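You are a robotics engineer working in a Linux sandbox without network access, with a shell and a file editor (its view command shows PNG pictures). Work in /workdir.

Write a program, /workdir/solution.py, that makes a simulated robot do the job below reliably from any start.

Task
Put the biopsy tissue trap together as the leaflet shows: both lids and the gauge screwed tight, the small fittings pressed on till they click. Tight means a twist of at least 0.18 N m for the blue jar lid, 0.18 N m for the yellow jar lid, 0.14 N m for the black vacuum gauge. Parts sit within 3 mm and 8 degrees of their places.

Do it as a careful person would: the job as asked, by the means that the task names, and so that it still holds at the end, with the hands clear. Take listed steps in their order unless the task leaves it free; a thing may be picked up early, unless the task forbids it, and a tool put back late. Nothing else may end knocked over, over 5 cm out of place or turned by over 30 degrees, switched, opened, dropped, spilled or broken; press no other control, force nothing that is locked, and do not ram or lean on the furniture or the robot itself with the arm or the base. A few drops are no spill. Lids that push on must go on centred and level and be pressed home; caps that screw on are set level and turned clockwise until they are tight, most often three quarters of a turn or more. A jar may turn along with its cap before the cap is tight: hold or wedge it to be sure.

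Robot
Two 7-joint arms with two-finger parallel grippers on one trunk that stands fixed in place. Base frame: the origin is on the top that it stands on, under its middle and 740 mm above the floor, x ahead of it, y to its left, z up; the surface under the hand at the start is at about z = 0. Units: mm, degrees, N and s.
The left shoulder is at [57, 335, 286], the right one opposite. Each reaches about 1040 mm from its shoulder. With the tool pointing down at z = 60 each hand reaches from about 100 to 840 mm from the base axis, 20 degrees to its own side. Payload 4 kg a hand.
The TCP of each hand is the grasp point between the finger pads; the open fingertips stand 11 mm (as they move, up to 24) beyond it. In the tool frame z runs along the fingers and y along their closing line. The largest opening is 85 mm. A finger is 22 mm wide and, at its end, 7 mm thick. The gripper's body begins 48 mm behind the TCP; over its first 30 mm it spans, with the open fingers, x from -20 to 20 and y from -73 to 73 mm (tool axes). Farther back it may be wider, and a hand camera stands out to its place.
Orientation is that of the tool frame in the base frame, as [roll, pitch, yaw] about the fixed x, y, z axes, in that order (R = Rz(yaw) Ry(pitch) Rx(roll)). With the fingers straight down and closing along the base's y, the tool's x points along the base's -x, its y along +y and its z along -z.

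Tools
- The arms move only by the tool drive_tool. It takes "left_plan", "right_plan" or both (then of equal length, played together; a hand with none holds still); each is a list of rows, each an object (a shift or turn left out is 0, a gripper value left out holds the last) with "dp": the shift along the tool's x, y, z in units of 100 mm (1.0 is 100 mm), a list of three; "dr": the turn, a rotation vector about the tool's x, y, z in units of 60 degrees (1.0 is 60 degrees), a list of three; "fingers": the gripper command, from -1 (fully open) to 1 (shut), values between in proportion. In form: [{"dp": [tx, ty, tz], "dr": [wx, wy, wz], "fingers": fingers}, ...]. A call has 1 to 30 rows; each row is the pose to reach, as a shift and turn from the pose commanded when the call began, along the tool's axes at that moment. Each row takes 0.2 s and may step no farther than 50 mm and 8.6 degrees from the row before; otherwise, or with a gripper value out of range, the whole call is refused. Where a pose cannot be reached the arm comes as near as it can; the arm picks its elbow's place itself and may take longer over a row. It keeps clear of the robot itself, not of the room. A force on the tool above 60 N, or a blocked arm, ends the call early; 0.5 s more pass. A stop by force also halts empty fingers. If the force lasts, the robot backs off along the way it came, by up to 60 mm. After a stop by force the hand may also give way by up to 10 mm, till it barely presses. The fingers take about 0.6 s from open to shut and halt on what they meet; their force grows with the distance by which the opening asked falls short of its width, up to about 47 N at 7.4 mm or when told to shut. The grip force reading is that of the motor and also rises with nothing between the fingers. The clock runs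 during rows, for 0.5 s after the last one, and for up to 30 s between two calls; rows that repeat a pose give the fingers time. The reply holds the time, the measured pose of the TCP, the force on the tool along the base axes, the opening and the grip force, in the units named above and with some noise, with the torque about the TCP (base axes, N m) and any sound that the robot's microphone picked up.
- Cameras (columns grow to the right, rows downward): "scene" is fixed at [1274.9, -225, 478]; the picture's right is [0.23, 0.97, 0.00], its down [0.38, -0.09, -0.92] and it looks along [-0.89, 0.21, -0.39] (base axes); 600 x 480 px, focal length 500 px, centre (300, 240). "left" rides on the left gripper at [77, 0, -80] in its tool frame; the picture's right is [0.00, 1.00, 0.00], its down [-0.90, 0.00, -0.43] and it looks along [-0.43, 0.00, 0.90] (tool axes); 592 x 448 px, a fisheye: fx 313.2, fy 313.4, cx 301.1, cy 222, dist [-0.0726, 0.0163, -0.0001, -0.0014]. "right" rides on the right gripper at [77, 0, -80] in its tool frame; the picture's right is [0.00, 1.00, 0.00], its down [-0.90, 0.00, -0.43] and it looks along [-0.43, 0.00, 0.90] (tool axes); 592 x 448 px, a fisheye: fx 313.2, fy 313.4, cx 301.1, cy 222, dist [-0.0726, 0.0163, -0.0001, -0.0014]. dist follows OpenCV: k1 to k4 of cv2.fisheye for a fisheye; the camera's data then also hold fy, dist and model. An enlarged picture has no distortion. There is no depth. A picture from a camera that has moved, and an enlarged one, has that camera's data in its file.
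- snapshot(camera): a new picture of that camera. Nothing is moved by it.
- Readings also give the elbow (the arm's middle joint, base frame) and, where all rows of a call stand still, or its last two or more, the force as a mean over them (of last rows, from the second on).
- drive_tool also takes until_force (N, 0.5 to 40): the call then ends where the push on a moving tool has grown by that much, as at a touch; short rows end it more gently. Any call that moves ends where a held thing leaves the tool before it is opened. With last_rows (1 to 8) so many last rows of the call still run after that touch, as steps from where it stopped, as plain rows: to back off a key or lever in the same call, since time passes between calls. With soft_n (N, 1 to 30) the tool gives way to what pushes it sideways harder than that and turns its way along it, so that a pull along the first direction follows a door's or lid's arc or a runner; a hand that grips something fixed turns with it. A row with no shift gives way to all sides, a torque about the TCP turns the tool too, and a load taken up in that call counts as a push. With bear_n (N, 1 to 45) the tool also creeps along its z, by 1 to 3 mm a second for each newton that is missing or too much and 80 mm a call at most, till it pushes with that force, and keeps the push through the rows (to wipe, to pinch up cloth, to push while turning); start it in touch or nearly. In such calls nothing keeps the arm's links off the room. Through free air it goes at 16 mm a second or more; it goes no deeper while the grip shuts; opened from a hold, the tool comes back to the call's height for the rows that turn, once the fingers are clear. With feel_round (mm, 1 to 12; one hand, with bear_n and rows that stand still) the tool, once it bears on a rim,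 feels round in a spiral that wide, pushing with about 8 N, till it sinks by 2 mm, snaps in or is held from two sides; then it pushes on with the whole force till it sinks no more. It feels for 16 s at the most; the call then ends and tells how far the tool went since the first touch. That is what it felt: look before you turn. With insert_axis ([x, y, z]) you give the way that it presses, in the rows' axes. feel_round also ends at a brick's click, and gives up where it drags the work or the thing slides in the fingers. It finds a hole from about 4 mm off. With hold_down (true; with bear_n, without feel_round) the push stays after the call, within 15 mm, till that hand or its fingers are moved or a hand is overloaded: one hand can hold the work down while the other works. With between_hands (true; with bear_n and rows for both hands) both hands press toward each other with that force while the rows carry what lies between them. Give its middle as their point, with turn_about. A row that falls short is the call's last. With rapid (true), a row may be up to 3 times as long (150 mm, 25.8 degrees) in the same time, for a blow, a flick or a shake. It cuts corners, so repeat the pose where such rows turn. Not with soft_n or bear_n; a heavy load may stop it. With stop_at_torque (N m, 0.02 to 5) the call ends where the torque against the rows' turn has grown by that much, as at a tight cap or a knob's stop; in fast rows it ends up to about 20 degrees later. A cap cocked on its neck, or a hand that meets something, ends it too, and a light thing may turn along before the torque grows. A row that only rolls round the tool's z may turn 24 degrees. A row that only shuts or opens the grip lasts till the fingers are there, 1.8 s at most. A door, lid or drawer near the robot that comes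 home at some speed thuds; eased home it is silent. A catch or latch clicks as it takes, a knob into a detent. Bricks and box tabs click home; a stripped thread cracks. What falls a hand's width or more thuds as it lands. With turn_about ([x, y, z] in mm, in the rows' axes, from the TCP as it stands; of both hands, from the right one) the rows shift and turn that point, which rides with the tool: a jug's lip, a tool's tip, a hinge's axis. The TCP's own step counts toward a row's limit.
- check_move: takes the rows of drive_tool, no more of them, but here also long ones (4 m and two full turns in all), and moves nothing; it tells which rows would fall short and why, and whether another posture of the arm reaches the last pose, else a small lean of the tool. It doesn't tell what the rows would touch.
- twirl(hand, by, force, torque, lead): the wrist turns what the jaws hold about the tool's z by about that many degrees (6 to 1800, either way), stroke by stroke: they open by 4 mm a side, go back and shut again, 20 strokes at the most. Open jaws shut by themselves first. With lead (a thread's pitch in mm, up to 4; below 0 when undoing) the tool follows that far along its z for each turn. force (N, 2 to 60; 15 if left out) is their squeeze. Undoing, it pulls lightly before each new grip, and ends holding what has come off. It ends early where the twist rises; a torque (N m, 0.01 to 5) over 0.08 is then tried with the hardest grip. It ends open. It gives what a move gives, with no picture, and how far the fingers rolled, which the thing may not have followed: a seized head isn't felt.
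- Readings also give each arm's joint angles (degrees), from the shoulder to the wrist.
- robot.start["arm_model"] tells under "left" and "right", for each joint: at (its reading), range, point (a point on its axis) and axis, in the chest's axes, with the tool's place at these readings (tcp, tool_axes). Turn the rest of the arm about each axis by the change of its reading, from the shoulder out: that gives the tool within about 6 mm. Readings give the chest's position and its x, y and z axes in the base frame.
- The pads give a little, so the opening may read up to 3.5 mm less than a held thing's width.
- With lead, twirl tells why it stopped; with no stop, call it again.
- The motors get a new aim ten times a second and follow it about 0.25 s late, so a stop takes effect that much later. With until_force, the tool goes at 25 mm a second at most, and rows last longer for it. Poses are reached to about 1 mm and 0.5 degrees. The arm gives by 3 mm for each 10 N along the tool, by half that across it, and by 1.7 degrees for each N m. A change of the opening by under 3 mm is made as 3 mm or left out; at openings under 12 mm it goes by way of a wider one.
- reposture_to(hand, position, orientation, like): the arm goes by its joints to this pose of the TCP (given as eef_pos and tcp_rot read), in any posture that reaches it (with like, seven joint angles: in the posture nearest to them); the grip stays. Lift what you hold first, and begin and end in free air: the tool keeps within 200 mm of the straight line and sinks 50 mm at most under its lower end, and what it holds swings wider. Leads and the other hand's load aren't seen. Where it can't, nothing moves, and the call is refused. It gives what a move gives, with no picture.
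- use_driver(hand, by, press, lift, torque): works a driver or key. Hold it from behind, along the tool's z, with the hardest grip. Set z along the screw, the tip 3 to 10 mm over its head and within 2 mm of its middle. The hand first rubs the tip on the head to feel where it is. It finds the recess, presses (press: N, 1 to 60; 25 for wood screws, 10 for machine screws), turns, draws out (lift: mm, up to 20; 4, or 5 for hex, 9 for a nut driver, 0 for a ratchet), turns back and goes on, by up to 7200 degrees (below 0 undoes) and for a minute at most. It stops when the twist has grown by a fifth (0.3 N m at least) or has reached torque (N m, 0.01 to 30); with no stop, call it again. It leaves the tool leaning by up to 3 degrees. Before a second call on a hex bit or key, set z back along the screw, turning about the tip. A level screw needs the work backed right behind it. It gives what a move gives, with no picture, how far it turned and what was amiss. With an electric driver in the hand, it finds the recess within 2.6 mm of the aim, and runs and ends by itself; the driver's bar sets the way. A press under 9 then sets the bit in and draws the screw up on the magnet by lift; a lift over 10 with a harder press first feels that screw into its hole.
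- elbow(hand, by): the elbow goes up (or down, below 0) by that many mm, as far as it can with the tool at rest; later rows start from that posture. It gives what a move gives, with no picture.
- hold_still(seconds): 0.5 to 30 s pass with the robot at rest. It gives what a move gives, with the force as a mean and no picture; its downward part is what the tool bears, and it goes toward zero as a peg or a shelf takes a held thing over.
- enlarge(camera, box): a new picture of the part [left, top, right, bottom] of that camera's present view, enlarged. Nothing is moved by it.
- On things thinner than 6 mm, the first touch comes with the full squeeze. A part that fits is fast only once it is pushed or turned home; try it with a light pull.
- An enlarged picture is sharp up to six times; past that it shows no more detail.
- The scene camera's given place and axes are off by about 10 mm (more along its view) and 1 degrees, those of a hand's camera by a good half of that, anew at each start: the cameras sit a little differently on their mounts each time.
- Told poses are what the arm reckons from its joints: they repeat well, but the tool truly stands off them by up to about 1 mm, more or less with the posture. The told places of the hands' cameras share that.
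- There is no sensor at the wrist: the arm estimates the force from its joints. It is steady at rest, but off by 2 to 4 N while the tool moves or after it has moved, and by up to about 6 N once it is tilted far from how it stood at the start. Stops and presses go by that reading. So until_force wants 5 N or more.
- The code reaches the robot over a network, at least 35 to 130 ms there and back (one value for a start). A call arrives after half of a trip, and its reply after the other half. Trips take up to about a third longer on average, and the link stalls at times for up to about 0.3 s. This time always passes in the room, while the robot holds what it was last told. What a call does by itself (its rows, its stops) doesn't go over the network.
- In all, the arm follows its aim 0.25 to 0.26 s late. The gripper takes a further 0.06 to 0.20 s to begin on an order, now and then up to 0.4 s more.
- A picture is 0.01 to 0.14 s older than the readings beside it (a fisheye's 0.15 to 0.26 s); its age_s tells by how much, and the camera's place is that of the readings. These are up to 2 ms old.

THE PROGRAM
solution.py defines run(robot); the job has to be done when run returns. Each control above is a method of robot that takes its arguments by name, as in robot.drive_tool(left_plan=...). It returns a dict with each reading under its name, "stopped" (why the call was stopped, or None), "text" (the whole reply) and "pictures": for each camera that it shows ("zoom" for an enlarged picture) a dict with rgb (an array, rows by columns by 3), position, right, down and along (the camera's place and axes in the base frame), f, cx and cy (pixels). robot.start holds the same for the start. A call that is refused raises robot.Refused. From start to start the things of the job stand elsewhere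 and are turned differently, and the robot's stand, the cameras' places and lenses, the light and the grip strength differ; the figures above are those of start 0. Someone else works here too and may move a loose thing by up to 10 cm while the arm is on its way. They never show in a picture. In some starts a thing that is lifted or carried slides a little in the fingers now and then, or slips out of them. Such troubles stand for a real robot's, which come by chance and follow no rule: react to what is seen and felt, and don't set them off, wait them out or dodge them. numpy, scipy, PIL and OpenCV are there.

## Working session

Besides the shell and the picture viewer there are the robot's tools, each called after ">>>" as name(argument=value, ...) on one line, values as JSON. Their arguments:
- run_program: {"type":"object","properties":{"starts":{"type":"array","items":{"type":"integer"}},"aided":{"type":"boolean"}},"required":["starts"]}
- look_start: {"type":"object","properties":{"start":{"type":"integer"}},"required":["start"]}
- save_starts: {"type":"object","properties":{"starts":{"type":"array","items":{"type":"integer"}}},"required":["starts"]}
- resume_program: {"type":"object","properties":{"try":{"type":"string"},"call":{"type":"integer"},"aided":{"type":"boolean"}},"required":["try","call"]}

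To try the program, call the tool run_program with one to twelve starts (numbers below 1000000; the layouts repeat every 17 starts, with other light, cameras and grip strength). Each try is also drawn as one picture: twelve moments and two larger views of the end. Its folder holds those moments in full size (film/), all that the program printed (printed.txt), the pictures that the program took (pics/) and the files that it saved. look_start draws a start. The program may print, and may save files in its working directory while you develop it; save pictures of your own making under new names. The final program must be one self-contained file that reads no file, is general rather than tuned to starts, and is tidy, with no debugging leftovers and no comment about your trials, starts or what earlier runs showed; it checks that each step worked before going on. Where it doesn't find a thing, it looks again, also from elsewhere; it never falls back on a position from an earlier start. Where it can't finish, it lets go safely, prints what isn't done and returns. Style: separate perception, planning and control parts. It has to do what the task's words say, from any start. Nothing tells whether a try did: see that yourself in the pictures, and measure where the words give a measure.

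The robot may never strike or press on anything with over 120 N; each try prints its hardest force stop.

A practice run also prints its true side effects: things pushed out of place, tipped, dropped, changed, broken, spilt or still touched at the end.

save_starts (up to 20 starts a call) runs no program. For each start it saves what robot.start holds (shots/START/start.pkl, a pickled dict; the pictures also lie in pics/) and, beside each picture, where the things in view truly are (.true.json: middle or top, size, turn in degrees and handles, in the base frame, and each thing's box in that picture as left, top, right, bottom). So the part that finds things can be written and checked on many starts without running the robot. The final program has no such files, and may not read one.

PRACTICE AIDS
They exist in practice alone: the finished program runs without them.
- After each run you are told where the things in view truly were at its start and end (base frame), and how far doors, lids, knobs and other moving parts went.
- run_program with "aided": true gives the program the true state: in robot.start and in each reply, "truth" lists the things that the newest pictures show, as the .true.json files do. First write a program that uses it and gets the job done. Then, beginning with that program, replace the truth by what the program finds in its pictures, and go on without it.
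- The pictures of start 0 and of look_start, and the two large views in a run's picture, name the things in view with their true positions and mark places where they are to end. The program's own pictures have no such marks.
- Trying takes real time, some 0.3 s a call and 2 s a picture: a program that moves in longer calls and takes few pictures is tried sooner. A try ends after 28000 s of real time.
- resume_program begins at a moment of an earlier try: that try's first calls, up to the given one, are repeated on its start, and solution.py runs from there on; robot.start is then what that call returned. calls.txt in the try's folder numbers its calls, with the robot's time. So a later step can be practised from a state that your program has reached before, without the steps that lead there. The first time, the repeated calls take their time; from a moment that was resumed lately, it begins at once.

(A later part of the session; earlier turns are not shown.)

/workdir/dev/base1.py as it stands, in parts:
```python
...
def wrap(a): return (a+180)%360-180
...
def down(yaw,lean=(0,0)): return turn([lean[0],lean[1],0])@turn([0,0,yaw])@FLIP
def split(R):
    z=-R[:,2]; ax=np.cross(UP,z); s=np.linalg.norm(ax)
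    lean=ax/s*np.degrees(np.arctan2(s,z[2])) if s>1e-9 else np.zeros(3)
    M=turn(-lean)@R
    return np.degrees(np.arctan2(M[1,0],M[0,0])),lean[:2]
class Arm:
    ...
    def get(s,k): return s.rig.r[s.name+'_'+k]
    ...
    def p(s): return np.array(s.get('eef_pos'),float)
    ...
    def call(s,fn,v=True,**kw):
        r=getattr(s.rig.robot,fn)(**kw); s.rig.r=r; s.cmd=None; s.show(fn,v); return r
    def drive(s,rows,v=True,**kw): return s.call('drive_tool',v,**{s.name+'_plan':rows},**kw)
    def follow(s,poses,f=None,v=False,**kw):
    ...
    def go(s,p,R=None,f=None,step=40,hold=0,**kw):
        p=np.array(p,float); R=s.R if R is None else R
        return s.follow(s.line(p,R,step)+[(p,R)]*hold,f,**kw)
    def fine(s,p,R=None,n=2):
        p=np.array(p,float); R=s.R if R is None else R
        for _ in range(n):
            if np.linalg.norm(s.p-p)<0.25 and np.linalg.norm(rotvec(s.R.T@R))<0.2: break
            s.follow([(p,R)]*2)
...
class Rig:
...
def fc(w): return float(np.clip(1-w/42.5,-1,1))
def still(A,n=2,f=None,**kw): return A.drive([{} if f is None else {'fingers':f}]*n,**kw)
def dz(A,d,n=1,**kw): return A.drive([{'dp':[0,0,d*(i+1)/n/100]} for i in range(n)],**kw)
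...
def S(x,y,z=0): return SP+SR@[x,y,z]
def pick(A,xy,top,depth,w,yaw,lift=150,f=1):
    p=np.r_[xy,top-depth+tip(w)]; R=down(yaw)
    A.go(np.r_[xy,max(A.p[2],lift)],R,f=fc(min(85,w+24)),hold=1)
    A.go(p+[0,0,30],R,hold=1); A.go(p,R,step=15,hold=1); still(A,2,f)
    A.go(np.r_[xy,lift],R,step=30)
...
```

```bash
cd /workdir && cat dev/geo.py && cat dev/e5.py && cat dev/pr.sh dev/mont.py
```

```text
import numpy as np, cv2, pickle
from scipy.spatial.transform import Rotation as Rot
np.set_printoptions(precision=2, suppress=True, linewidth=200)
def turn(v): return Rot.from_rotvec(np.asarray(v,float),degrees=True).as_matrix()
class View:
    def __init__(s,pic):
        s.rgb=pic['rgb']; s.pic=pic
        A=np.array([pic['right'],pic['down'],pic['along']],float); u,_,vt=np.linalg.svd(A); s.A=u@vt
        s.pos=np.array(pic['position'],float)
        s.img=cv2.GaussianBlur(np.sqrt(s.rgb.astype(np.float32)/255),(0,0),0.9)
    def eye(s,m): return s.pos+s.A.T@m[:3]
    def project(s,P,m):
        q=((P-s.pos)@s.A.T-m[:3])@turn(m[3:]).T; c=s.pic
        return np.c_[c['f']*q[:,0]/q[:,2]+c['cx'],c['f']*q[:,1]/q[:,2]+c['cy']]-0.5
class Lathe:
    def __init__(s,prof,at=(0,0,0),R=np.eye(3),solid=True,silh=True,skip=()):
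        s.prof=np.array(prof,float); s.at=np.array(at,float); s.R=R; s.solid=solid; s.silh=silh; s.skip=skip
    def plan(s,eye,step):
        e=(eye-s.at)@s.R; rho=np.hypot(e[0],e[1]); ph=np.arctan2(e[1],e[0]); out=[]
        for i,(r,z) in enumerate(s.prof):
            if r>0.1 and i not in s.skip:
                n=max(12,int(2*np.pi*r/step))
                for a in np.arange(n)*2*np.pi/n: out.append((i,i,0,a,0))
        for i in range(len(s.prof)-1):
            (r0,z0),(r1,z1)=s.prof[i],s.prof[i+1]
            if z1-z0>0.9 and s.silh:
                c=(r0+(r1-r0)/(z1-z0)*(e[2]-z0))/rho
                if abs(c)<1:
                    n=max(1,int((z1-z0)/step))
                    for t in (np.arange(n)+.5)/n:
                        for sg in (-1,1): out.append((i,i+1,t,ph+sg*np.arccos(c),1))
        return np.array(out)
    def points(s,pl):
        a=s.prof[pl[:,0].astype(int)]; b=s.prof[pl[:,1].astype(int)]; rz=a+(b-a)*pl[:,2:3]; c,sn=np.cos(pl[:,3]),np.sin(pl[:,3])
        P=np.c_[rz[:,0]*c,rz[:,0]*sn,rz[:,1]]; d=b-a
        T=np.where(pl[:,4:5]>0,np.c_[d[:,0]*c,d[:,0]*sn,d[:,1]],np.c_[-sn,c,0*c]); T/=np.linalg.norm(T,axis=1)[:,None]
        return P@s.R.T+s.at,T@s.R.T
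    def inside(s,P):
        if not s.solid: return np.zeros(P.shape[:-1],bool)
        q=(P-s.at)@s.R; z0=s.prof[:,1].min()-1
        m=np.zeros((1000,500),np.uint8); pr=np.r_[s.prof,s.prof[::-1]*[-1,1]] if s.prof[0,0]==0 else s.prof
        cv2.fillPoly(m,[np.round((pr-[0,z0])*10).astype(np.int32)],1); m=cv2.erode(m,np.ones((3,3)))
        return m[np.clip((q[...,2]-z0)*10+.5,0,999).astype(int),np.clip(np.hypot(q[...,0],q[...,1])*10+.5,0,499).astype(int)]>0
class Box:
    def __init__(s,lo,hi): s.lo=np.array(lo,float); s.hi=np.array(hi,float)
    def plan(s,eye,step):
        out=[]
        for ax in (0,1):
            n=int((s.hi-s.lo)[ax]/step/2)
            for t in (np.arange(n)+.5)/n:
                for o in (0,1):
                    for z in (0,1): out.append((t,o,z,0) if ax==0 else (o,t,z,1))
        return np.array(out)
    def points(s,pl): return s.lo+(s.hi-s.lo)*pl[:,:3],np.eye(3)[pl[:,3].astype(int)]
    def inside(s,P): return ((P>s.lo+.1)&(P<s.hi-.1)).all(-1)
STEPS=np.r_[np.arange(.4,4,.4),np.arange(4,90,1.2)]
def visible(bodies,P,eye):
    d=eye-P; d/=np.linalg.norm(d,axis=1)[:,None]; X=P[:,None]+d[:,None]*STEPS[None,:,None]
    return ~np.any([b.inside(X).any(1) for b in bodies],0)
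def search(v,uv,n,rng):
    t=np.arange(-rng-1,rng+1.01,.5); X=(uv[:,None]+n[:,None]*t[None,:,None]).astype(np.float32)
    I=cv2.remap(v.img,X[...,0],X[...,1],cv2.INTER_CUBIC,borderMode=cv2.BORDER_REPLICATE)
    g=np.linalg.norm(I[:,2:]-I[:,:-2],axis=2); t=t[1:-1]
    pk=(g[:,1:-1]>=g[:,2:])&(g[:,1:-1]>g[:,:-2]); sc=pk*g[:,1:-1]/(g[:,1:-1]+.02)*np.exp(-.5*(t[1:-1]/(rng*.8))**2)
    k=sc.argmax(1)+1; i=np.arange(len(k)); a,b,c=g[i,k-1],g[i,k],g[i,k+1]
    off=t[k]+.25*(a-c)/np.minimum(a-2*b+c,-1e-6)
    w=(sc.max(1)>0)*b**2/(b**2+.012**2)
    return uv+n*np.clip(off,-rng,rng)[:,None],w
def fit(x,model,views,ranges,prior=None,step=1.5,verbose=True):
    """model(x,k)->(bodies,R,t,mount)"""
    x=np.array(x,float); x0=x.copy()
    for rng in ranges:
        obs=[]
        for k,v in enumerate(views):
            B,R,t,m=model(x,k); eye=(v.eye(m)-t)@R; pls=[]
            for b in B:
                pl=b.plan(eye,step); P,T=b.points(pl); uv=v.project(P@R.T+t,m)
                ok=visible(B,P,eye)&(uv>3).all(1)&(uv<np.array(v.rgb.shape[1::-1])-4).all(1); pls.append(pl[ok])
            P,T=[np.vstack(a) for a in zip(*[b.points(pl) for b,pl in zip(B,pls)])]
            uv=v.project(P@R.T+t,m); d=v.project((P+.1*T)@R.T+t,m)-uv; n=np.c_[-d[:,1],d[:,0]]; n/=np.linalg.norm(n,axis=1)[:,None]
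            obs.append((pls,n)+search(v,uv,n,rng))
        def res(x):
            out=[]
            for k,(v,(pls,n,tg,w)) in enumerate(zip(views,obs)):
                B,R,t,m=model(x,k); P=np.vstack([b.points(pl)[0] for b,pl in zip(B,pls)])
                out.append(((v.project(P@R.T+t,m)-tg)*n).sum(1))
            return np.concatenate(out)
        w0=np.concatenate([o[3] for o in obs]); r=res(x)
        J=np.array([(res(x+1e-3*e)-r)/1e-3 for e in np.eye(len(x))]).T; dx=np.zeros(len(x))
        pw=np.zeros(len(x)) if prior is None else 1/np.array(prior)**2
        for _ in range(8):
            w=w0/(1+((r+J@dx)/max(.5,rng/4))**2)**2
            dx=-np.linalg.solve((J.T*w)@J+np.diag(pw+1e-3),(J.T*w)@r+pw*(x-x0))
        x=x+dx; e=r+J@dx
    if verbose: print('median',np.median(abs(e[w0>.5])),'inl',(w0*(abs(e)<1)).mean())
    return x
def draw(v,B,R,t,m,step=1.5,up=1):
    im=cv2.resize(v.rgb,None,fx=up,fy=up,interpolation=cv2.INTER_CUBIC); eye=(v.eye(m)-t)@R
    for b in B:
        P,_=b.points(b.plan(eye,step)); P=P[visible(B,P,eye)]
        for u in ((v.project(P@R.T+t,m)+.5)*up).astype(int):
            if 0<=u[0]<im.shape[1] and 0<=u[1]<im.shape[0]: im[u[1],u[0]]=(255,0,255)
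    return im
def run(robot):
    g=Rig(robot); L,A=g.L,g.Rt
    tg=S(-42,30)
    still(A,4,bear_n=2)
    still(A,2,fc(72))
    A.drive([{'dr':[0,0,-(i+1)*20/60]} for i in range(14)],v=False)
    A.go(np.r_[tg[:2],95],hold=1); still(A,2,1)
    still(A,5,bear_n=30)
    for k in range(12):
        A.drive([{'dr':[0,0,(i+1)*4/60]} for i in range(6)],bear_n=30); yaws(g,'blue','collecting')
    film(g,tg+[0,0,60],70)
#!/bin/bash
D=$(ls -d /workdir/runs/* | tail -1); sed 's/ q=\[[^]]*\]//; s/, /,/g; s/ drive//; s/  */ /g' $D/printed.txt | cut -c1-${1:-230}
import sys,numpy as np
from PIL import Image
def mont(files,out,cols=2,scale=1.0):
    ims=[Image.open(f).convert('RGB') if isinstance(f,str) else Image.fromarray(f) for f in files]
    if scale!=1: ims=[i.resize((int(i.width*scale),int(i.height*scale)),Image.LANCZOS) for i in ims]
    w=max(i.width for i in ims); h=max(i.height for i in ims)
    rows=(len(ims)+cols-1)//cols
    m=Image.new('RGB',(w*cols,h*rows))
    for k,i in enumerate(ims): m.paste(i,((k%cols)*w,(k//cols)*h))
    m.save(out)
if __name__=='__main__':
    mont(sys.argv[4:],sys.argv[1],int(sys.argv[2]),float(sys.argv[3]))
```

View /workdir/start0/pics/000_scene.png

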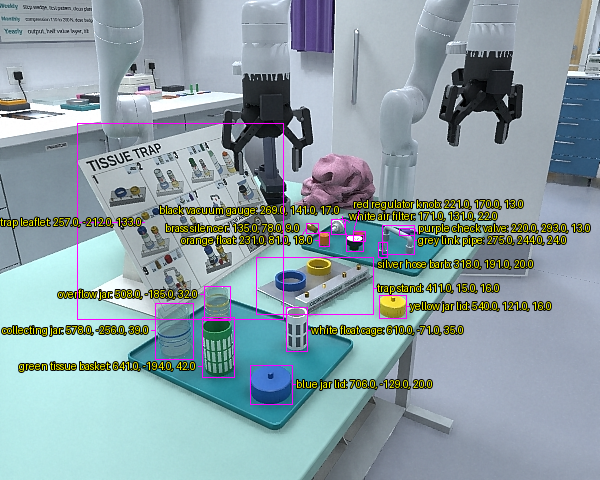

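```bash
cd /workdir && ls runs/006_start0 runs/006_start0/pics | head -80; cat shots/0/pics/*scene.true.json | head -c 5000; tail -30 runs/013_start0/calls.txt
```

```text
runs/006_start0:
calls.txt
film
film.png
log.pkl
pics
printed.txt
solution.py

runs/006_start0/pics:
000_left.json
000_left.png
000_right.json
000_right.png
000_scene.json
000_scene.png
010_zoom.json
010_zoom.png
012_zoom.json
012_zoom.png
015_zoom.json
015_zoom.png
017_zoom.json
017_zoom.png
020_zoom.json
020_zoom.png
022_zoom.json
022_zoom.png
025_zoom.json
025_zoom.png
026_zoom.json
026_zoom.png
027_zoom.json
027_zoom.png
028_zoom.json
028_zoom.png
029_zoom.json
029_zoom.png
031_zoom.json
031_zoom.png
032_zoom.json
032_zoom.png
033_zoom.json
033_zoom.png
035_zoom.json
035_zoom.png
036_zoom.json
036_zoom.png
040_zoom.json
040_zoom.png
041_zoom.json
041_zoom.png
042_zoom.json
042_zoom.png
043_zoom.json
043_zoom.png
044_zoom.json
044_zoom.png
047_zoom.json
047_zoom.png
049_zoom.json
049_zoom.png
057_zoom.json
057_zoom.png
059_zoom.json
059_zoom.png
062_zoom.json
062_zoom.png
064_zoom.json
064_zoom.png
067_zoom.json
067_zoom.png
069_zoom.json
069_zoom.png
071_zoom.json
071_zoom.png
072_zoom.json
072_zoom.png
073_zoom.json
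073_zoom.png
{"time_s": 0.0, "things": [{"name": "trap stand", "centre": [411.0, 15.0, 16.0], "size": [200.0, 132.0, 31.0], "yaw": 124.0, "tilt": 0, "foot_top_z": [0.0, 31.0], "box": [256, 257, 373, 314]}, {"name": "collecting jar", "centre": [578.0, -256.0, 39.0], "size": [50.0, 50.0, 70.0], "yaw": 135.0, "tilt": 0, "foot_top_z": [4.0, 74.0], "box": [155, 303, 193, 359]}, {"name": "overflow jar", "centre": [508.0, -185.0, 32.0], "size": [40.0, 40.0, 56.0], "yaw": 135.0, "tilt": 0, "foot_top_z": [4.0, 60.0], "box": [204, 286, 230, 320]}, {"name": "green tissue basket", "centre": [641.0, -194.0, 42.0], "size": [42.0, 42.0, 75.0], "yaw": 135.0, "tilt": 0, "foot_top_z": [4.0, 79.0], "box": [202, 317, 234, 377]}, {"name": "white float cage", "centre": [610.0, -71.0, 35.0], "size": [32.0, 32.0, 61.0], "yaw": 42.0, "tilt": 0, "foot_top_z": [4.0, 65.0], "box": [286, 307, 307, 351]}, {"name": "orange float", "centre": [231.0, 81.0, 18.0], "size": [24.0, 24.0, 28.0], "yaw": 135.0, "tilt": 0, "foot_top_z": [4.0, 32.0], "box": [319, 232, 329, 246]}, {"name": "grey link pipe", "centre": [275.0, 244.0, 24.0], "size": [101.0, 17.0, 41.0], "yaw": -164.0, "tilt": 0, "foot_top_z": [4.0, 45.0], "box": [382, 225, 414, 254]}, {"name": "blue jar lid", "centre": [706.0, -129.0, 20.0], "size": [56.0, 56.0, 31.0], "yaw": 135.0, "tilt": 0, "foot_top_z": [4.0, 35.0], "box": [250, 365, 292, 404]}, {"name": "yellow jar lid", "centre": [540.0, 121.0, 16.0], "size": [46.0, 46.0, 31.0], "yaw": -150.0, "tilt": 0, "foot_top_z": [0.0, 31.0], "box": [379, 295, 406, 318]}, {"name": "purple check valve", "centre": [220.0, 293.0, 13.0], "size": [18.0, 18.0, 33.0], "yaw": -176.0, "tilt": 90, "foot_top_z": [0.0, 26.0], "box": [399, 228, 414, 235]}, {"name": "white air filter", "centre": [171.0, 131.0, 22.0], "size":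 [36.0, 36.0, 47.0], "yaw": 45.0, "tilt": 90, "foot_top_z": [-3.0, 47.0], "box": [331, 219, 345, 234]}, {"name": "silver hose barb", "centre": [318.0, 191.0, 20.0], "size": [18.0, 18.0, 32.0], "yaw": 135.0, "tilt": 0, "foot_top_z": [4.0, 36.0], "box": [378, 242, 387, 257]}, {"name": "black vacuum gauge", "centre": [269.0, 141.0, 17.0], "size": [38.0, 38.0, 26.0], "yaw": 135.0, "tilt": 0, "foot_top_z": [4.0, 30.0], "box": [346, 235, 363, 251]}, {"name": "red regulator knob", "centre": [221.0, 170.0, 13.0], "size": [26.0, 26.0, 18.0], "yaw": 42.0, "tilt": 0, "foot_top_z": [4.0, 22.0], "box": [353, 231, 365, 241]}, {"name": "brass silencer", "centre": [135.0, 78.0, 9.0], "size": [18.0, 18.0, 28.0], "yaw": 25.0, "tilt": 96, "foot_top_z": [-2.0, 19.0], "box": [306, 223, 318, 233]}, {"name": "trap leaflet", "centre": [257.0, -212.0, 133.0], "size": [420.0, 193.0, 265.0], "yaw": 139.0, "tilt": 0, "foot_top_z": [0.0, 265.0], "box": [77, 123, 283, 319]}]}121 201.0 s drive_tool
122 205.6 s drive_tool
123 206.7 s drive_tool
124 208.1 s drive_tool
125 209.7 s drive_tool
126 211.5 s drive_tool
127 211.7 s snapshot
128 213.5 s drive_tool
129 213.6 s snapshot
130 215.5 s drive_tool
131 215.6 s snapshot
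132 217.5 s drive_tool
133 217.6 s snapshot
134 219.4 s drive_tool
135 219.5 s snapshot
136 221.4 s drive_tool
137 221.5 s snapshot
138 223.3 s drive_tool
139 223.4 s snapshot
140 225.3 s drive_tool
141 225.4 s snapshot
142 227.3 s drive_tool
143 227.4 s snapshot
144 229.2 s drive_tool
145 229.3 s snapshot
146 231.2 s drive_tool
147 231.3 s snapshot
148 233.1 s drive_tool
149 233.3 s snapshot
150 233.4 s enlarge
```

```bash
cd /workdir && cat runs/013_start0/printed.txt | cut -c1-220; echo; cat runs/012_start0/printed.txt | cut -c1-200 | tail -30; cat runs/012_start0/solution.py | tail -14
```

```text
199.6 r drive p=[409.3 -36.8  89.4] y=-99.8 F=[2.7, 2.8, 0.9] Mz=0.32 op=55.2 ff=43.8
201.0 r drive p=[408.8 -37.   88. ] y=-99.7 F=[1.4, 1.2, 0.5] Mz=0.27 op=72.0 ff=0.0
208.1 r drive p=[409.7 -37.8  94.8] y=-179.9 F=[0.4, 2.2, -0.8] Mz=0.19 op=55.9 ff=46.2
209.7 r drive p=[410.3 -36.9  94.4] y=-179.9 F=[-3.3, -2.9, 30.3] Mz=0.27 op=55.9 ff=46.9
211.5 r drive p=[410.4 -36.6  94.1] y=156.6 F=[-1.1, -2.6, 30.4] Mz=0.21 op=55.9 ff=46.5
      [(115.0, 41.0, [6.0, 76.0]), (44.0, 84.0, [68.0, 99.0])]
213.5 r drive p=[410.2 -36.7  93.9] y=132.9 F=[-3.6, -3.4, 30.2] Mz=0.47 op=55.9 ff=47.0
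      [(109.0, 41.0, [6.0, 76.0]), (21.0, 83.0, [68.0, 99.0])]
215.5 r drive p=[410.3 -36.1  93.5] y=109.2 F=[-3.0, -3.8, 30.5] Mz=0.58 op=55.9 ff=46.7
      [(91.0, 41.0, [6.0, 76.0]), (-3.0, 83.0, [68.0, 99.0])]
217.5 r drive p=[410.  -36.2  93.5] y=84.8 F=[-4.8, -3.5, 30.8] Mz=0.4 op=55.9 ff=46.2
      [(69.0, 41.0, [6.0, 76.0]), (-27.0, 83.0, [68.0, 99.0])]
219.4 r drive p=[409.9 -36.5  93.5] y=61.0 F=[-5.3, -2.9, 30.4] Mz=0.34 op=55.9 ff=46.3
      [(45.0, 41.0, [6.0, 76.0]), (-51.0, 83.0, [68.0, 99.0])]
221.4 r drive p=[409.9 -36.3  93.6] y=37.1 F=[-5.9, -2.6, 31.2] Mz=0.48 op=55.9 ff=46.6
      [(21.0, 41.0, [6.0, 76.0]), (-75.0, 83.0, [67.0, 99.0])]
223.3 r drive p=[410.2 -36.2  93.6] y=13.0 F=[-6.2, -3.4, 29.7] Mz=0.52 op=55.9 ff=46.4
      [(-3.0, 41.0, [6.0, 76.0]), (-99.0, 83.0, [67.0, 99.0])]
225.3 r drive p=[410.4 -35.6  93.6] y=-11.0 F=[-5.4, -0.9, 29.3] Mz=0.68 op=55.9 ff=46.7
      [(-27.0, 41.0, [6.0, 76.0]), (-123.0, 83.0, [67.0, 99.0])]
227.3 r drive p=[410.4 -35.8  93.6] y=-35.2 F=[-6.1, -2.8, 29.2] Mz=0.47 op=55.9 ff=46.8
      [(-51.0, 41.0, [6.0, 76.0]), (-147.0, 83.0, [67.0, 99.0])]
229.2 r drive p=[410.3 -35.9  93.6] y=-59.0 F=[-6.0, -1.3, 28.7] Mz=0.42 op=55.9 ff=45.5
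      [(-75.0, 41.0, [6.0, 76.0]), (-171.0, 83.0, [68.0, 99.0])]
231.2 r drive p=[410.5 -35.7  93.6] y=-83.3 F=[-6.3, -3.0, 31.3] Mz=0.51 op=55.9 ff=46.6
      [(-99.0, 41.0, [6.0, 76.0]), (165.0, 83.0, [68.0, 99.0])]
233.1 r drive p=[410.8 -35.6  93.6] y=-107.1 F=[-5.5, -1.0, 29.8] Mz=0.51 op=55.9 ff=46.7
      [(-123.0, 41.0, [6.0, 76.0]), (141.0, 83.0, [68.0, 99.0])]

178.8 r drive p=[410.2 -37.6  97.8] y=-99.7 F=[0.2, 3.5, 0.4] Mz=0.14 op=56.4 ff=46.8
180.0 r drive p=[409.7 -38.1  97. ] y=-99.6 F=[0.6, 0.4, 0.3] Mz=0.25 op=72.0 ff=0.0
187.6 r drive p=[409.5 -37.1  96. ] y=-179.9 F=[0.7, -0.3, 1.3] Mz=0.42 op=55.7 ff=46.9
189.2 r drive p=[409.9 -36.7  92.4] y=180.0 F=[-1.8, -4.0, 26.1] Mz=0.29 op=55.2 ff=44.9
198.2 r drive p=[410.7 -35.7  89.3] y=-99.6 F=[-4.0, -2.2, 31.7] Mz=0.15 op=55.2 ff=44.2
Traceback (most recent call last):
  File "solution.py", line 134, in run
    A.drive([{'dr':[0,0,(i+1)*10/60]} for i in range(28)],bear_n=30,stop_at_torque=.3); yaws(g,'blue','collecting')
                                                                                        ~~~~^^^^^^^^^^^^^^^^^^^^^^^
  File "solution.py", line 123, in yaws
    r=g.robot.snapshot(camera='scene'); print('     ',[(t['yaw'],t['centre'][2],t['foot_top_z']) for t in r['truth'] if any(n in t['name'] for n in names)])
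                                                                                                          ~^^^^^^^^^
KeyError: 'truth'
    g=Rig(robot); L,A=g.L,g.Rt
    tg=S(-42,30)
    for stroke in range(2):
        still(A,4,bear_n=2)
        p=A.p; still(A,2,fc(72))
        A.drive([{'dr':[0,0,-(i+1)*20/60]} for i in range(14)],v=False)
        A.go(np.r_[tg[:2],p[2]-2],hold=1); still(A,2,1)
        still(A,5,bear_n=30)
        if stroke==0:
            A.drive([{'dr':[0,0,(i+1)*10/60]} for i in range(28)],bear_n=30,stop_at_torque=.3); yaws(g,'blue','collecting')
        else:
          for k in range(10):
            A.drive([{'dr':[0,0,(i+1)*4/60]} for i in range(7)],bear_n=30); yaws(g,'blue','collecting')
    film(g,tg+[0,0,60],70)
```

```bash
cd /workdir && cat > dev/e6.py <<'EOF'
def mz(A,n=5,**kw):
    v=[]
    for i in range(n):
        A.call('hold_still',v=False,seconds=.5); v.append(A.get('moment')[2])
    print('   Mz',np.round(np.mean(v),2),v)
def rel(g,a,b):
    r=g.robot.snapshot(camera='scene'); d={t['name']:t for t in r['truth']}
    A=[t for n,t in d.items() if a in n][0]; B=[t for n,t in d.items() if b in n][0]
    print('   rel',wrap(A['yaw']-B['yaw']),A['yaw'],B['yaw'],A['foot_top_z'],'stand',d['trap stand']['centre'],d['trap stand']['yaw'])
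def run(robot):
    g=Rig(robot); L,A=g.L,g.Rt
    tg=S(-42,30)
    mz(A)
    r=A.call('hold_still',seconds=3); print(r['text'][-900:])
    still(A,4,bear_n=2); mz(A)
    still(A,2,fc(72)); mz(A)
    A.drive([{'dr':[0,0,-(i+1)*20/60]} for i in range(14)],v=False); mz(A)
    A.drive([{'dr':[0,0,(i+1)*4/60]} for i in range(3)],v=False); mz(A)
    A.go(np.r_[tg[:2],96],hold=1); still(A,2,1); mz(A)
    still(A,5,bear_n=45); mz(A); rel(g,'blue','collecting')
    for k in range(4):
        A.drive([{'dr':[0,0,(i+1)*4/60]} for i in range(6)],bear_n=45); rel(g,'blue','collecting')
    mz(A)
    for k in range(4):
        A.drive([{'dr':[0,0,-(i+1)*4/60]} for i in range(3)],bear_n=45); rel(g,'blue','collecting'); mz(A,3)
EOF
cat dev/base1.py dev/e6.py > solution.py
```

```text
(no output)
```

>>> resume_program(try="runs/013_start0", call=149, aided=true)

```text
start 0: the program ran to its end; ended at 323 s after 77 calls; force stops 0; side effects: tt jar a is still touched; tt lid a is still touched; picture: runs/014_start0/film.png
truly, at the start (base frame, mm): trap stand middle [411.0, 15.0, 16.0], turned 124.0 degrees; collecting jar middle [578.0, -256.0, 39.0], turned 135.0 degrees; overflow jar middle [508.0, -185.0, 32.0], turned 135.0 degrees; green tissue basket middle [641.0, -194.0, 42.0], turned 135.0 degrees; white float cage middle [610.0, -71.0, 35.0], turned 42.0 degrees; orange float middle [231.0, 81.0, 18.0], turned 135.0 degrees; grey link pipe middle [275.0, 244.0, 24.0], turned -164.0 degrees; blue jar lid middle [706.0, -129.0, 20.0], turned 135.0 degrees; yellow jar lid middle [540.0, 121.0, 16.0], turned -150.0 degrees; purple check valve middle [220.0, 293.0, 13.0], turned -176.0 degrees; white air filter middle [171.0, 131.0, 22.0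], turned 45.0 degrees; silver hose barb middle [318.0, 191.0, 20.0], turned 135.0 degrees; black vacuum gauge middle [269.0, 141.0, 17.0], turned 135.0 degrees; red regulator knob middle [221.0, 170.0, 13.0], turned 42.0 degrees; brass silencer middle [135.0, 78.0, 9.0], turned 25.0 degrees; trap leaflet middle [257.0, -212.0, 133.0], turned 139.0 degrees
truly, at the end (base frame, mm): trap stand middle [411.0, 15.0, 16.0], turned 124.0 degrees; collecting jar middle [410.0, -36.0, 41.0], turned 159.0 degrees; overflow jar middle [362.0, 33.0, 34.0], turned 108.0 degrees; green tissue basket middle [410.0, -36.0, 47.0], turned 165.0 degrees; white float cage middle [362.0, 33.0, 41.0], turned 30.0 degrees; orange float middle [363.0, 32.0, 28.0], turned 124.0 degrees; grey link pipe middle [275.0, 244.0, 24.0], turned -164.0 degrees; blue jar lid middle [411.0, -36.0, 83.0], turned 96.0 degrees; yellow jar lid middle [540.0, 121.0, 16.0], turned -150.0 degrees; purple check valve middle [220.0, 293.0, 13.0], turned -176.0 degrees; white air filter middle [171.0, 131.0, 22.0], turned 45.0 degrees; silver hose barb middle [318.0, 191.0, 20.0], turned 135.0 degrees; black vacuum gauge middle [269.0, 141.0, 17.0], turned 135.0 degrees; red regulator knob middle [221.0, 170.0, 13.0], turned 42.0 degrees; brass silencer middle [135.0, 78.0, 9.0], turned 25.0 degrees; trap leaflet middle [257.0, -212.0, 133.0], turned 139.0 degrees
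, -35.9, 93.6]
right_tcp_rot: [179.9, 0.1, -107.6]
right_ft_force: [-5.0, -1.2, 29.4]
right_mean force: [-5.06, -0.94, 29.59]
right_moment: [-0.51, 0.38, 0.28]
right_opening: 55.9
right_finger_force: 46.6
right_joint angles: [43.2, 34.9, 5.2, 101.6, -4.5, 43.7, -143.3]
right_elbow: [240.0, -168.9, 631.2]
chest position: [-0.1, 0.0, 285.8]
chest axes: [[1.0, 0.0, 0.0004], [0.0, 1.0, 0.0], [-0.0004, 0.0, 1.0]]
244.0 r drive p=[410.3 -36.7  94. ] y=-107.7 F=[1.2, 2.2, 2.1] Mz=0.32 op=55.9 ff=46.1
   Mz 0.33 [0.31, 0.32, 0.35, 0.33, 0.34]
251.0 r drive p=[409.4 -38.3  92.9] y=-107.7 F=[0.7, 1.0, 0.9] Mz=0.23 op=71.5 ff=0.1
   Mz 0.22 [0.22, 0.22, 0.22, 0.22, 0.23]
   Mz 0.12 [0.13, 0.12, 0.13, 0.12, 0.12]
   Mz 0.2 [0.2, 0.21, 0.2, 0.2, 0.2]
276.5 r drive p=[410.  -36.9  96.4] y=160.4 F=[0.4, 1.2, -0.2] Mz=0.23 op=55.9 ff=46.3
   Mz 0.23 [0.23, 0.23, 0.23, 0.21, 0.23]
283.7 r drive p=[410.9 -36.2  93.2] y=160.4 F=[-4.1, -6.2, 41.9] Mz=0.14 op=55.9 ff=46.8
   Mz 0.21 [0.2, 0.21, 0.21, 0.2, 0.21]
   rel -96.0 140.0 -124.0 [67.0, 99.0] stand [411.0, 15.0, 16.0] 124.0
291.4 r drive p=[410.5 -36.1  93.1] y=137.3 F=[-2.8, -6.3, 41.5] Mz=0.76 op=55.9 ff=46.9
   rel -96.0 117.0 -147.0 [68.0, 99.0] stand [411.0, 15.0, 16.0] 124.0
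293.4 r drive p=[410.1 -36.4  86.7] y=112.9 F=[-3.7, -5.7, 37.4] Mz=0.49 op=55.2 ff=43.7
   rel -96.0 98.0 -166.0 [68.0, 99.0] stand [411.0, 15.0, 16.0] 124.0
295.3 r drive p=[409.9 -35.4  79.2] y=89.2 F=[-3.0, -5.4, 40.4] Mz=0.39 op=54.7 ff=43.6
   rel -96.0 77.0 173.0 [67.0, 99.0] stand [411.0, 15.0, 16.0] 124.0
297.2 r drive p=[410.6 -33.8  69.6] y=65.0 F=[-3.4, -0.3, 34.0] Mz=0.36 op=54.7 ff=42.9
   rel -96.0 53.0 149.0 [68.0, 99.0] stand [411.0, 15.0, 16.0] 124.0
   Mz 0.2 [0.22, 0.2, 0.19, 0.2, 0.19]
304.6 r drive p=[411.9 -34.3  62.4] y=75.8 F=[-4.8, -1.9, 39.5] Mz=0.15 op=55.2 ff=43.3
   rel -94.0 61.0 155.0 [68.0, 99.0] stand [411.0, 15.0, 16.0] 124.0
   Mz 0.37 [0.36, 0.38, 0.37]
309.5 r drive p=[411.1 -34.   61.5] y=87.7 F=[-4.0, -2.5, 43.4] Mz=-0.09 op=55.9 ff=45.0
   rel -85.0 72.0 157.0 [68.0, 99.0] stand [411.0, 15.0, 16.0] 124.0
   Mz 0.11 [0.09, 0.12, 0.13]
314.2 r drive p=[410.5 -33.8  61.6] y=100.0 F=[-6.1, -2.6, 43.7] Mz=0.02 op=56.4 ff=44.7
   rel -75.0 84.0 159.0 [68.0, 99.0] stand [411.0, 15.0, 16.0] 124.0
   Mz 0.15 [0.14, 0.16, 0.16]
318.9 r drive p=[410.2 -33.8  61.3] y=112.0 F=[-5.1, -4.0, 44.3] Mz=0.23 op=56.4 ff=43.9
   rel -63.0 96.0 159.0 [68.0, 99.0] stand [411.0, 15.0, 16.0] 124.0
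   Mz 0.26 [0.25, 0.26, 0.27]
```

```bash
cd /workdir && cat > dev/e7.py <<'EOF'
def rel(g,a,b):
    r=g.robot.snapshot(camera='scene'); d={t['name']:t for t in r['truth']}
    A=[t for n,t in d.items() if a in n][0]; B=[t for n,t in d.items() if b in n][0]
    print('   rel',wrap(A['yaw']-B['yaw']),A['yaw'],B['yaw'],A['foot_top_z'],'stand',d['trap stand']['centre'][:2],d['trap stand']['yaw'])
def run(robot):
    g=Rig(robot); L,A=g.L,g.Rt
    tg=S(-42,30)
    still(A,4,bear_n=2,v=False); still(A,2,fc(72),v=False)
    A.drive([{'dr':[0,0,-(i+1)*20/60]} for i in range(14)],v=False)
    for T in (.12,.18,.22,.26,.3,.35,.4):
        A.go(np.r_[tg[:2],96],hold=1); still(A,2,1,v=False)
        still(A,5,bear_n=30,v=False); print('T',T)
        A.drive([{'dr':[0,0,(i+1)*2/60]} for i in range(16)],bear_n=30,stop_at_torque=T); rel(g,'blue','collecting')
        still(A,4,bear_n=2,v=False); still(A,2,fc(72),v=False)
EOF
cat dev/base1.py dev/e7.py > solution.py
```

```text
(no output)
```

>>> resume_program(try="runs/013_start0", call=149, aided=true)

```text
start 0: the program ran to its end; ended at 317 s after 52 calls; force stops 0; side effects: none; picture: runs/015_start0/film.png
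truly, at the start (base frame, mm): trap stand middle [411.0, 15.0, 16.0], turned 124.0 degrees; collecting jar middle [578.0, -256.0, 39.0], turned 135.0 degrees; overflow jar middle [508.0, -185.0, 32.0], turned 135.0 degrees; green tissue basket middle [641.0, -194.0, 42.0], turned 135.0 degrees; white float cage middle [610.0, -71.0, 35.0], turned 42.0 degrees; orange float middle [231.0, 81.0, 18.0], turned 135.0 degrees; grey link pipe middle [275.0, 244.0, 24.0], turned -164.0 degrees; blue jar lid middle [706.0, -129.0, 20.0], turned 135.0 degrees; yellow jar lid middle [540.0, 121.0, 16.0], turned -150.0 degrees; purple check valve middle [220.0, 293.0, 13.0], turned -176.0 degrees; white air filter middle [171.0, 131.0, 22.0], turned 45.0 degrees; silver hose barb middle [318.0, 191.0, 20.0], turned 135.0 degrees; black vacuum gauge middle [269.0, 141.0, 17.0], turned 135.0 degrees; red regulator knob middle [221.0, 170.0, 13.0], turned 42.0 degrees; brass silencer middle [135.0, 78.0, 9.0], turned 25.0 degrees; trap leaflet middle [257.0, -212.0, 133.0], turned 139.0 degrees
truly, at the end (base frame, mm): trap stand middle [411.0, 15.0, 16.0], turned 124.0 degrees; collecting jar middle [410.0, -37.0, 41.0], turned 109.0 degrees; overflow jar middle [362.0, 33.0, 34.0], turned 108.0 degrees; green tissue basket middle [410.0, -37.0, 48.0], turned 112.0 degrees; white float cage middle [362.0, 33.0, 41.0], turned 30.0 degrees; grey link pipe middle [275.0, 244.0, 24.0], turned -164.0 degrees; blue jar lid middle [410.0, -37.0, 84.0], turned 13.0 degrees; yellow jar lid middle [540.0, 121.0, 16.0], turned -150.0 degrees; purple check valve middle [220.0, 293.0, 13.0], turned -176.0 degrees; white air filter middle [171.0, 131.0, 22.0], turned 45.0 degrees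; silver hose barb middle [318.0, 191.0, 20.0], turned 135.0 degrees; black vacuum gauge middle [269.0, 141.0, 17.0], turned 135.0 degrees; red regulator knob middle [221.0, 170.0, 13.0], turned 42.0 degrees; brass silencer middle [135.0, 78.0, 9.0], turned 25.0 degrees; trap leaflet middle [257.0, -212.0, 133.0], turned 139.0 degrees; trap jar tray middle [608.0, -155.0, 6.0], turned 135.0 degrees
T 0.12
246.1 r drive p=[409.9 -36.1  94.9] y=171.3 F=[-0.3, 1.2, 1.4] Mz=0.11 op=55.9 ff=46.7 stopped in row 2 (right hand): the torque grew by the amount asked
   rel -96.0 137.0 -127.0 [68.0, 99.0] stand [411.0, 15.0] 124.0
T 0.18
254.5 r drive p=[409.9 -36.4  95.1] y=170.5 F=[-0.7, 1.3, 1.9] Mz=0.19 op=55.9 ff=46.8 stopped in row 2 (right hand): the torque grew by the amount asked
   rel -96.0 136.0 -128.0 [68.0, 99.0] stand [411.0, 15.0] 124.0
T 0.22
263.2 r drive p=[411.  -36.4  95.1] y=167.2 F=[-0.3, -0.6, 1.7] Mz=0.31 op=55.9 ff=46.8 stopped in row 3 (right hand): the torque grew by the amount asked
   rel -96.0 132.0 -132.0 [68.0, 99.0] stand [411.0, 15.0] 124.0
T 0.26
275.2 r drive p=[409.4 -36.5  94.9] y=146.0 F=[1.3, 0.0, 1.4] Mz=0.35 op=55.9 ff=46.4 stopped in row 12 (right hand): the torque grew by the amount asked
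   rel -96.0 110.0 -154.0 [68.0, 99.0] stand [411.0, 15.0] 124.0
T 0.3
287.4 r drive p=[410.4 -37.5  94.7] y=114.8 F=[-3.6, -5.0, 29.0] Mz=0.47 op=55.9 ff=46.7
   rel -96.0 79.0 175.0 [68.0, 99.0] stand [411.0, 15.0] 124.0
T 0.35
300.8 r drive p=[409.4 -36.4  94.5] y=82.8 F=[-5.1, -5.1, 31.6] Mz=0.45 op=55.9 ff=46.7
   rel -96.0 46.0 142.0 [67.0, 99.0] stand [411.0, 15.0] 124.0
T 0.4
313.6 r drive p=[409.6 -36.3  94.6] y=50.8 F=[-5.6, -1.9, 29.4] Mz=0.31 op=55.9 ff=46.4
   rel -96.0 14.0 110.0 [67.0, 99.0] stand [411.0, 15.0] 124.0
```

```bash
cd /workdir && tail -2 runs/015_start0/calls.txt && cat > dev/e8.py <<'EOF'
def rel(g,a,b):
    r=g.robot.snapshot(camera='scene'); d={t['name']:t for t in r['truth']}
    A=[t for n,t in d.items() if a in n][0]; B=[t for n,t in d.items() if b in n][0]
    print('   rel',wrap(A['yaw']-B['yaw']),A['yaw'],B['yaw'],A['foot_top_z'],A['tilt'],'stand',d['trap stand']['centre'][:2],d['trap stand']['yaw'])
def roll(A,by,step,**kw):
    n=int(np.ceil(abs(by)/step)); return A.drive([{'dr':[0,0,(i+1)*by/n/60]} for i in range(n)],**kw)
def run(robot):
    g=Rig(robot); L,A=g.L,g.Rt
    A.go(A.p+[0,0,70],v=False)
    A.go([480,40,170],down(40))
    pick(A,[540.5,120.5],22,17,46,60,lift=150)
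    tg=S(42,30)[:2]
    A.go(np.r_[tg,150],down(50+135),hold=1)
    A.go(np.r_[tg,96],hold=1); A.fine(np.r_[tg,96])
    dz(A,14,7,until_force=8); rel(g,'yellow','overflow')
    still(A,5,bear_n=25); rel(g,'yellow','overflow')
    for k in range(3):
        r=roll(A,270,10,bear_n=28,stop_at_torque=.08); rel(g,'yellow','overflow')
        if r['stopped']: break
        still(A,4,bear_n=2,v=False); z=A.p[2]; still(A,2,fc(60),v=False)
        roll(A,-270,20,v=False); A.go(np.r_[tg,z+1],hold=1); still(A,2,1,v=False); still(A,5,bear_n=28)
    for T,N in ((.08,30),(.12,30),(.16,30),(.2,30),(.24,42),(.28,42),(.32,42)):
        still(A,4,bear_n=2,v=False); still(A,2,fc(60),v=False)
        A.go(np.r_[tg,82],down(80),hold=1); still(A,2,1,v=False)
        still(A,5,bear_n=N,v=False); print('T',T,N)
        roll(A,32,2,bear_n=N,stop_at_torque=T); rel(g,'yellow','overflow')
    still(A,4,bear_n=2,v=False); still(A,2,fc(60),v=False)
    A.go(np.r_[tg,170]); A.go([400,-100,300])
EOF
cat dev/base1.py dev/e8.py > solution.py
```

```text
200 315.1 s drive_tool
201 316.6 s drive_tool
```

>>> resume_program(try="runs/015_start0", call=200, aided=true)

```text
start 0: the program ran to its end; ended at 421 s after 68 calls; force stops 0; side effects: none; picture: runs/016_start0/film.png
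truly, at the start (base frame, mm): trap stand middle [411.0, 15.0, 16.0], turned 124.0 degrees; collecting jar middle [578.0, -256.0, 39.0], turned 135.0 degrees; overflow jar middle [508.0, -185.0, 32.0], turned 135.0 degrees; green tissue basket middle [641.0, -194.0, 42.0], turned 135.0 degrees; white float cage middle [610.0, -71.0, 35.0], turned 42.0 degrees; orange float middle [231.0, 81.0, 18.0], turned 135.0 degrees; grey link pipe middle [275.0, 244.0, 24.0], turned -164.0 degrees; blue jar lid middle [706.0, -129.0, 20.0], turned 135.0 degrees; yellow jar lid middle [540.0, 121.0, 16.0], turned -150.0 degrees; purple check valve middle [220.0, 293.0, 13.0], turned -176.0 degrees; white air filter middle [171.0, 131.0, 22.0], turned 45.0 degrees; silver hose barb middle [318.0, 191.0, 20.0], turned 135.0 degrees; black vacuum gauge middle [269.0, 141.0, 17.0], turned 135.0 degrees; red regulator knob middle [221.0, 170.0, 13.0], turned 42.0 degrees; brass silencer middle [135.0, 78.0, 9.0], turned 25.0 degrees; trap leaflet middle [257.0, -212.0, 133.0], turned 139.0 degrees
truly, at the end (base frame, mm): trap stand middle [411.0, 15.0, 16.0], turned 124.0 degrees; collecting jar middle [506.0, 30.0, 37.0], turned 119.0 degrees; overflow jar middle [362.0, 33.0, 34.0], turned 117.0 degrees; green tissue basket middle [503.0, 24.0, 38.0], turned 118.0 degrees; white float cage middle [363.0, 32.0, 41.0], turned 35.0 degrees; grey link pipe middle [275.0, 244.0, 24.0], turned -164.0 degrees; blue jar lid middle [489.0, -6.0, 54.0], turned -15.0 degrees; yellow jar lid middle [362.0, 33.0, 74.0], turned -146.0 degrees; purple check valve middle [220.0, 293.0, 13.0], turned -176.0 degrees; white air filter middle [171.0, 131.0, 22.0], turned 45.0 degrees; silver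 hose barb middle [318.0, 191.0, 20.0], turned 135.0 degrees; black vacuum gauge middle [269.0, 141.0, 17.0], turned 135.0 degrees; red regulator knob middle [221.0, 170.0, 13.0], turned 42.0 degrees; brass silencer middle [135.0, 78.0, 9.0], turned 25.0 degrees; trap leaflet middle [257.0, -212.0, 133.0], turned 139.0 degrees; trap fittings tray middle [255.0, 198.0, 6.0], turned 135.0 degrees
323.5 r drive p=[540.7 120.4  26.3] y=59.9 F=[0.7, -0.2, -0.3] Mz=0.24 op=46.5 ff=46.3
333.2 r drive p=[362.8  32.5  85.8] y=-174.7 F=[0.3, 1.5, 2.3] Mz=0.25 op=46.5 ff=46.3 stopped in row 7 (right hand): touch
   rel -133.0 -25.0 108.0 [60.0, 91.0] 0 stand [411.0, 15.0] 124.0
335.0 r drive p=[363.2  33.4  85.4] y=-174.6 F=[-1.6, -1.6, 25.2] Mz=0.25 op=46.5 ff=46.4
   rel -133.0 -25.0 108.0 [60.0, 91.0] 0 stand [411.0, 15.0] 124.0
336.1 r drive p=[363.6  33.2  85.6] y=-176.7 F=[-0.2, -0.2, 2.2] Mz=0.34 op=46.5 ff=47.2 stopped in row 2 (right hand): the torque grew by the amount asked
   rel -140.0 -27.0 113.0 [60.0, 91.0] 0 stand [411.0, 15.0] 124.0
T 0.08 30
347.1 r drive p=[363.4  32.9  81.6] y=77.8 F=[0.5, 1.0, 1.2] Mz=0.16 op=45.5 ff=46.1 stopped in row 3 (right hand): the torque grew by the amount asked
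   rel -142.0 -28.0 114.0 [60.0, 91.0] 0 stand [411.0, 15.0] 124.0
T 0.12 30
356.0 r drive p=[363.2  33.8  80.5] y=72.3 F=[0.3, 0.3, 1.0] Mz=0.22 op=45.5 ff=44.4 stopped in row 5 (right hand): the torque grew by the amount asked
   rel -148.0 -33.0 115.0 [60.0, 91.0] 1 stand [411.0, 15.0] 124.0
T 0.16 30
368.2 r drive p=[364.2  34.3  75.1] y=48.3 F=[-3.9, -2.9, 28.3] Mz=0.31 op=45.5 ff=42.8
   rel -173.0 -58.0 115.0 [59.0, 91.0] 1 stand [411.0, 15.0] 124.0
T 0.2 30
377.8 r drive p=[363.7  34.6  81. ] y=77.4 F=[0.5, -0.4, 3.0] Mz=0.3 op=46.0 ff=45.9 stopped in row 3 (right hand): the torque grew by the amount asked
   rel -177.0 -60.0 117.0 [59.0, 91.0] 1 stand [411.0, 15.0] 124.0
T 0.24 42
389.0 r drive p=[364.9  35.4  66.7] y=48.1 F=[-2.4, -2.8, 38.3] Mz=0.27 op=45.5 ff=44.7
   rel 156.0 -87.0 117.0 [58.0, 90.0] 1 stand [411.0, 15.0] 124.0
T 0.28 42
401.5 r drive p=[363.9  34.6  79.1] y=48.4 F=[-4.0, -5.2, 42.3] Mz=0.37 op=45.3 ff=46.1
   rel 126.0 -117.0 117.0 [58.0, 90.0] 1 stand [411.0, 15.0] 124.0
T 0.32 42
414.7 r drive p=[364.3  35.2  76.3] y=48.1 F=[-3.8, -6.3, 41.8] Mz=0.09 op=45.3 ff=45.8
   rel 96.0 -146.0 118.0 [58.0, 90.0] 1 stand [411.0, 15.0] 124.0
```

```bash
cd /workdir && cat > dev/e9.py <<'EOF'
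def rel(g,a,b):
    r=g.robot.snapshot(camera='scene'); d={t['name']:t for t in r['truth']}
    A=[t for n,t in d.items() if a in n][0]; B=[t for n,t in d.items() if b in n][0]
    return (wrap(A['yaw']-B['yaw']),B['yaw'],A['foot_top_z'][0]-B['foot_top_z'][0])
def roll(A,by,step,**kw):
    n=int(np.ceil(abs(by)/step)); return A.drive([{'dr':[0,0,(i+1)*by/n/60]} for i in range(n)],**kw)
def quiet(A,by,step,T,**kw):
    n=int(np.ceil(abs(by)/step)); y=split(A.R)[0]
    r=A.rig.robot.drive_tool(**{A.name+'_plan':[{'dr':[0,0,(i+1)*by/n/60]} for i in range(n)]},stop_at_torque=T,**kw); A.rig.r=r; A.cmd=None
    return f"T={T} turned {wrap(y-split(A.R)[0]):.1f} stop={bool(r['stopped'])} Mz={A.get('moment')[2]} "+' '.join(l for l in r['text'].split('\n') if 'sound' in l or 'heard' in l)
def run(robot):
    g=Rig(robot); L,A=g.L,g.Rt
    A.go(A.p+[0,0,100],v=False)
    A.go([430,-20,260],down(130),hold=1)
    for T in (.02,.04,.06,.08,.12,.04,.06,.08): print('air',quiet(A,8,2,T))
    A.go([430,-20,260],down(130),hold=1)
    R=np.array([[0,0,-1],[1,0,0],[0,-1,0.]]).T
    L.call('reposture_to',hand='left',position=[430,110,209],orientation=[float(x) for x in Rot.from_matrix(R).as_euler('xyz',degrees=True)])
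    L.follow([(np.array([430,110-k*12.2,209.]),R) for k in range(1,11)],v=True); still(L,2,1)
    print(rel(g,'blue','collecting'))
    def relax(): still(A,2,fc(66),v=False); still(A,2,1,v=False)
    for T in (.2,.3,.4):
        relax(); print(quiet(A,15,1,T),rel(g,'blue','collecting'))
    for T in (.1,.2,.3,.4,.5):
        relax(); print('undo',quiet(A,-10,1,T),rel(g,'blue','collecting'))
    roll(A,-30,3); print(rel(g,'blue','collecting'))
    for T in (.04,.06,.08,.1,.12,.15,.18,.21,.25,.3,.4,.5,.7,.9):
        relax(); print(quiet(A,20,1,T),rel(g,'blue','collecting'))
EOF
cat dev/base1.py dev/e9.py > solution.py
```

```text
(no output)
```

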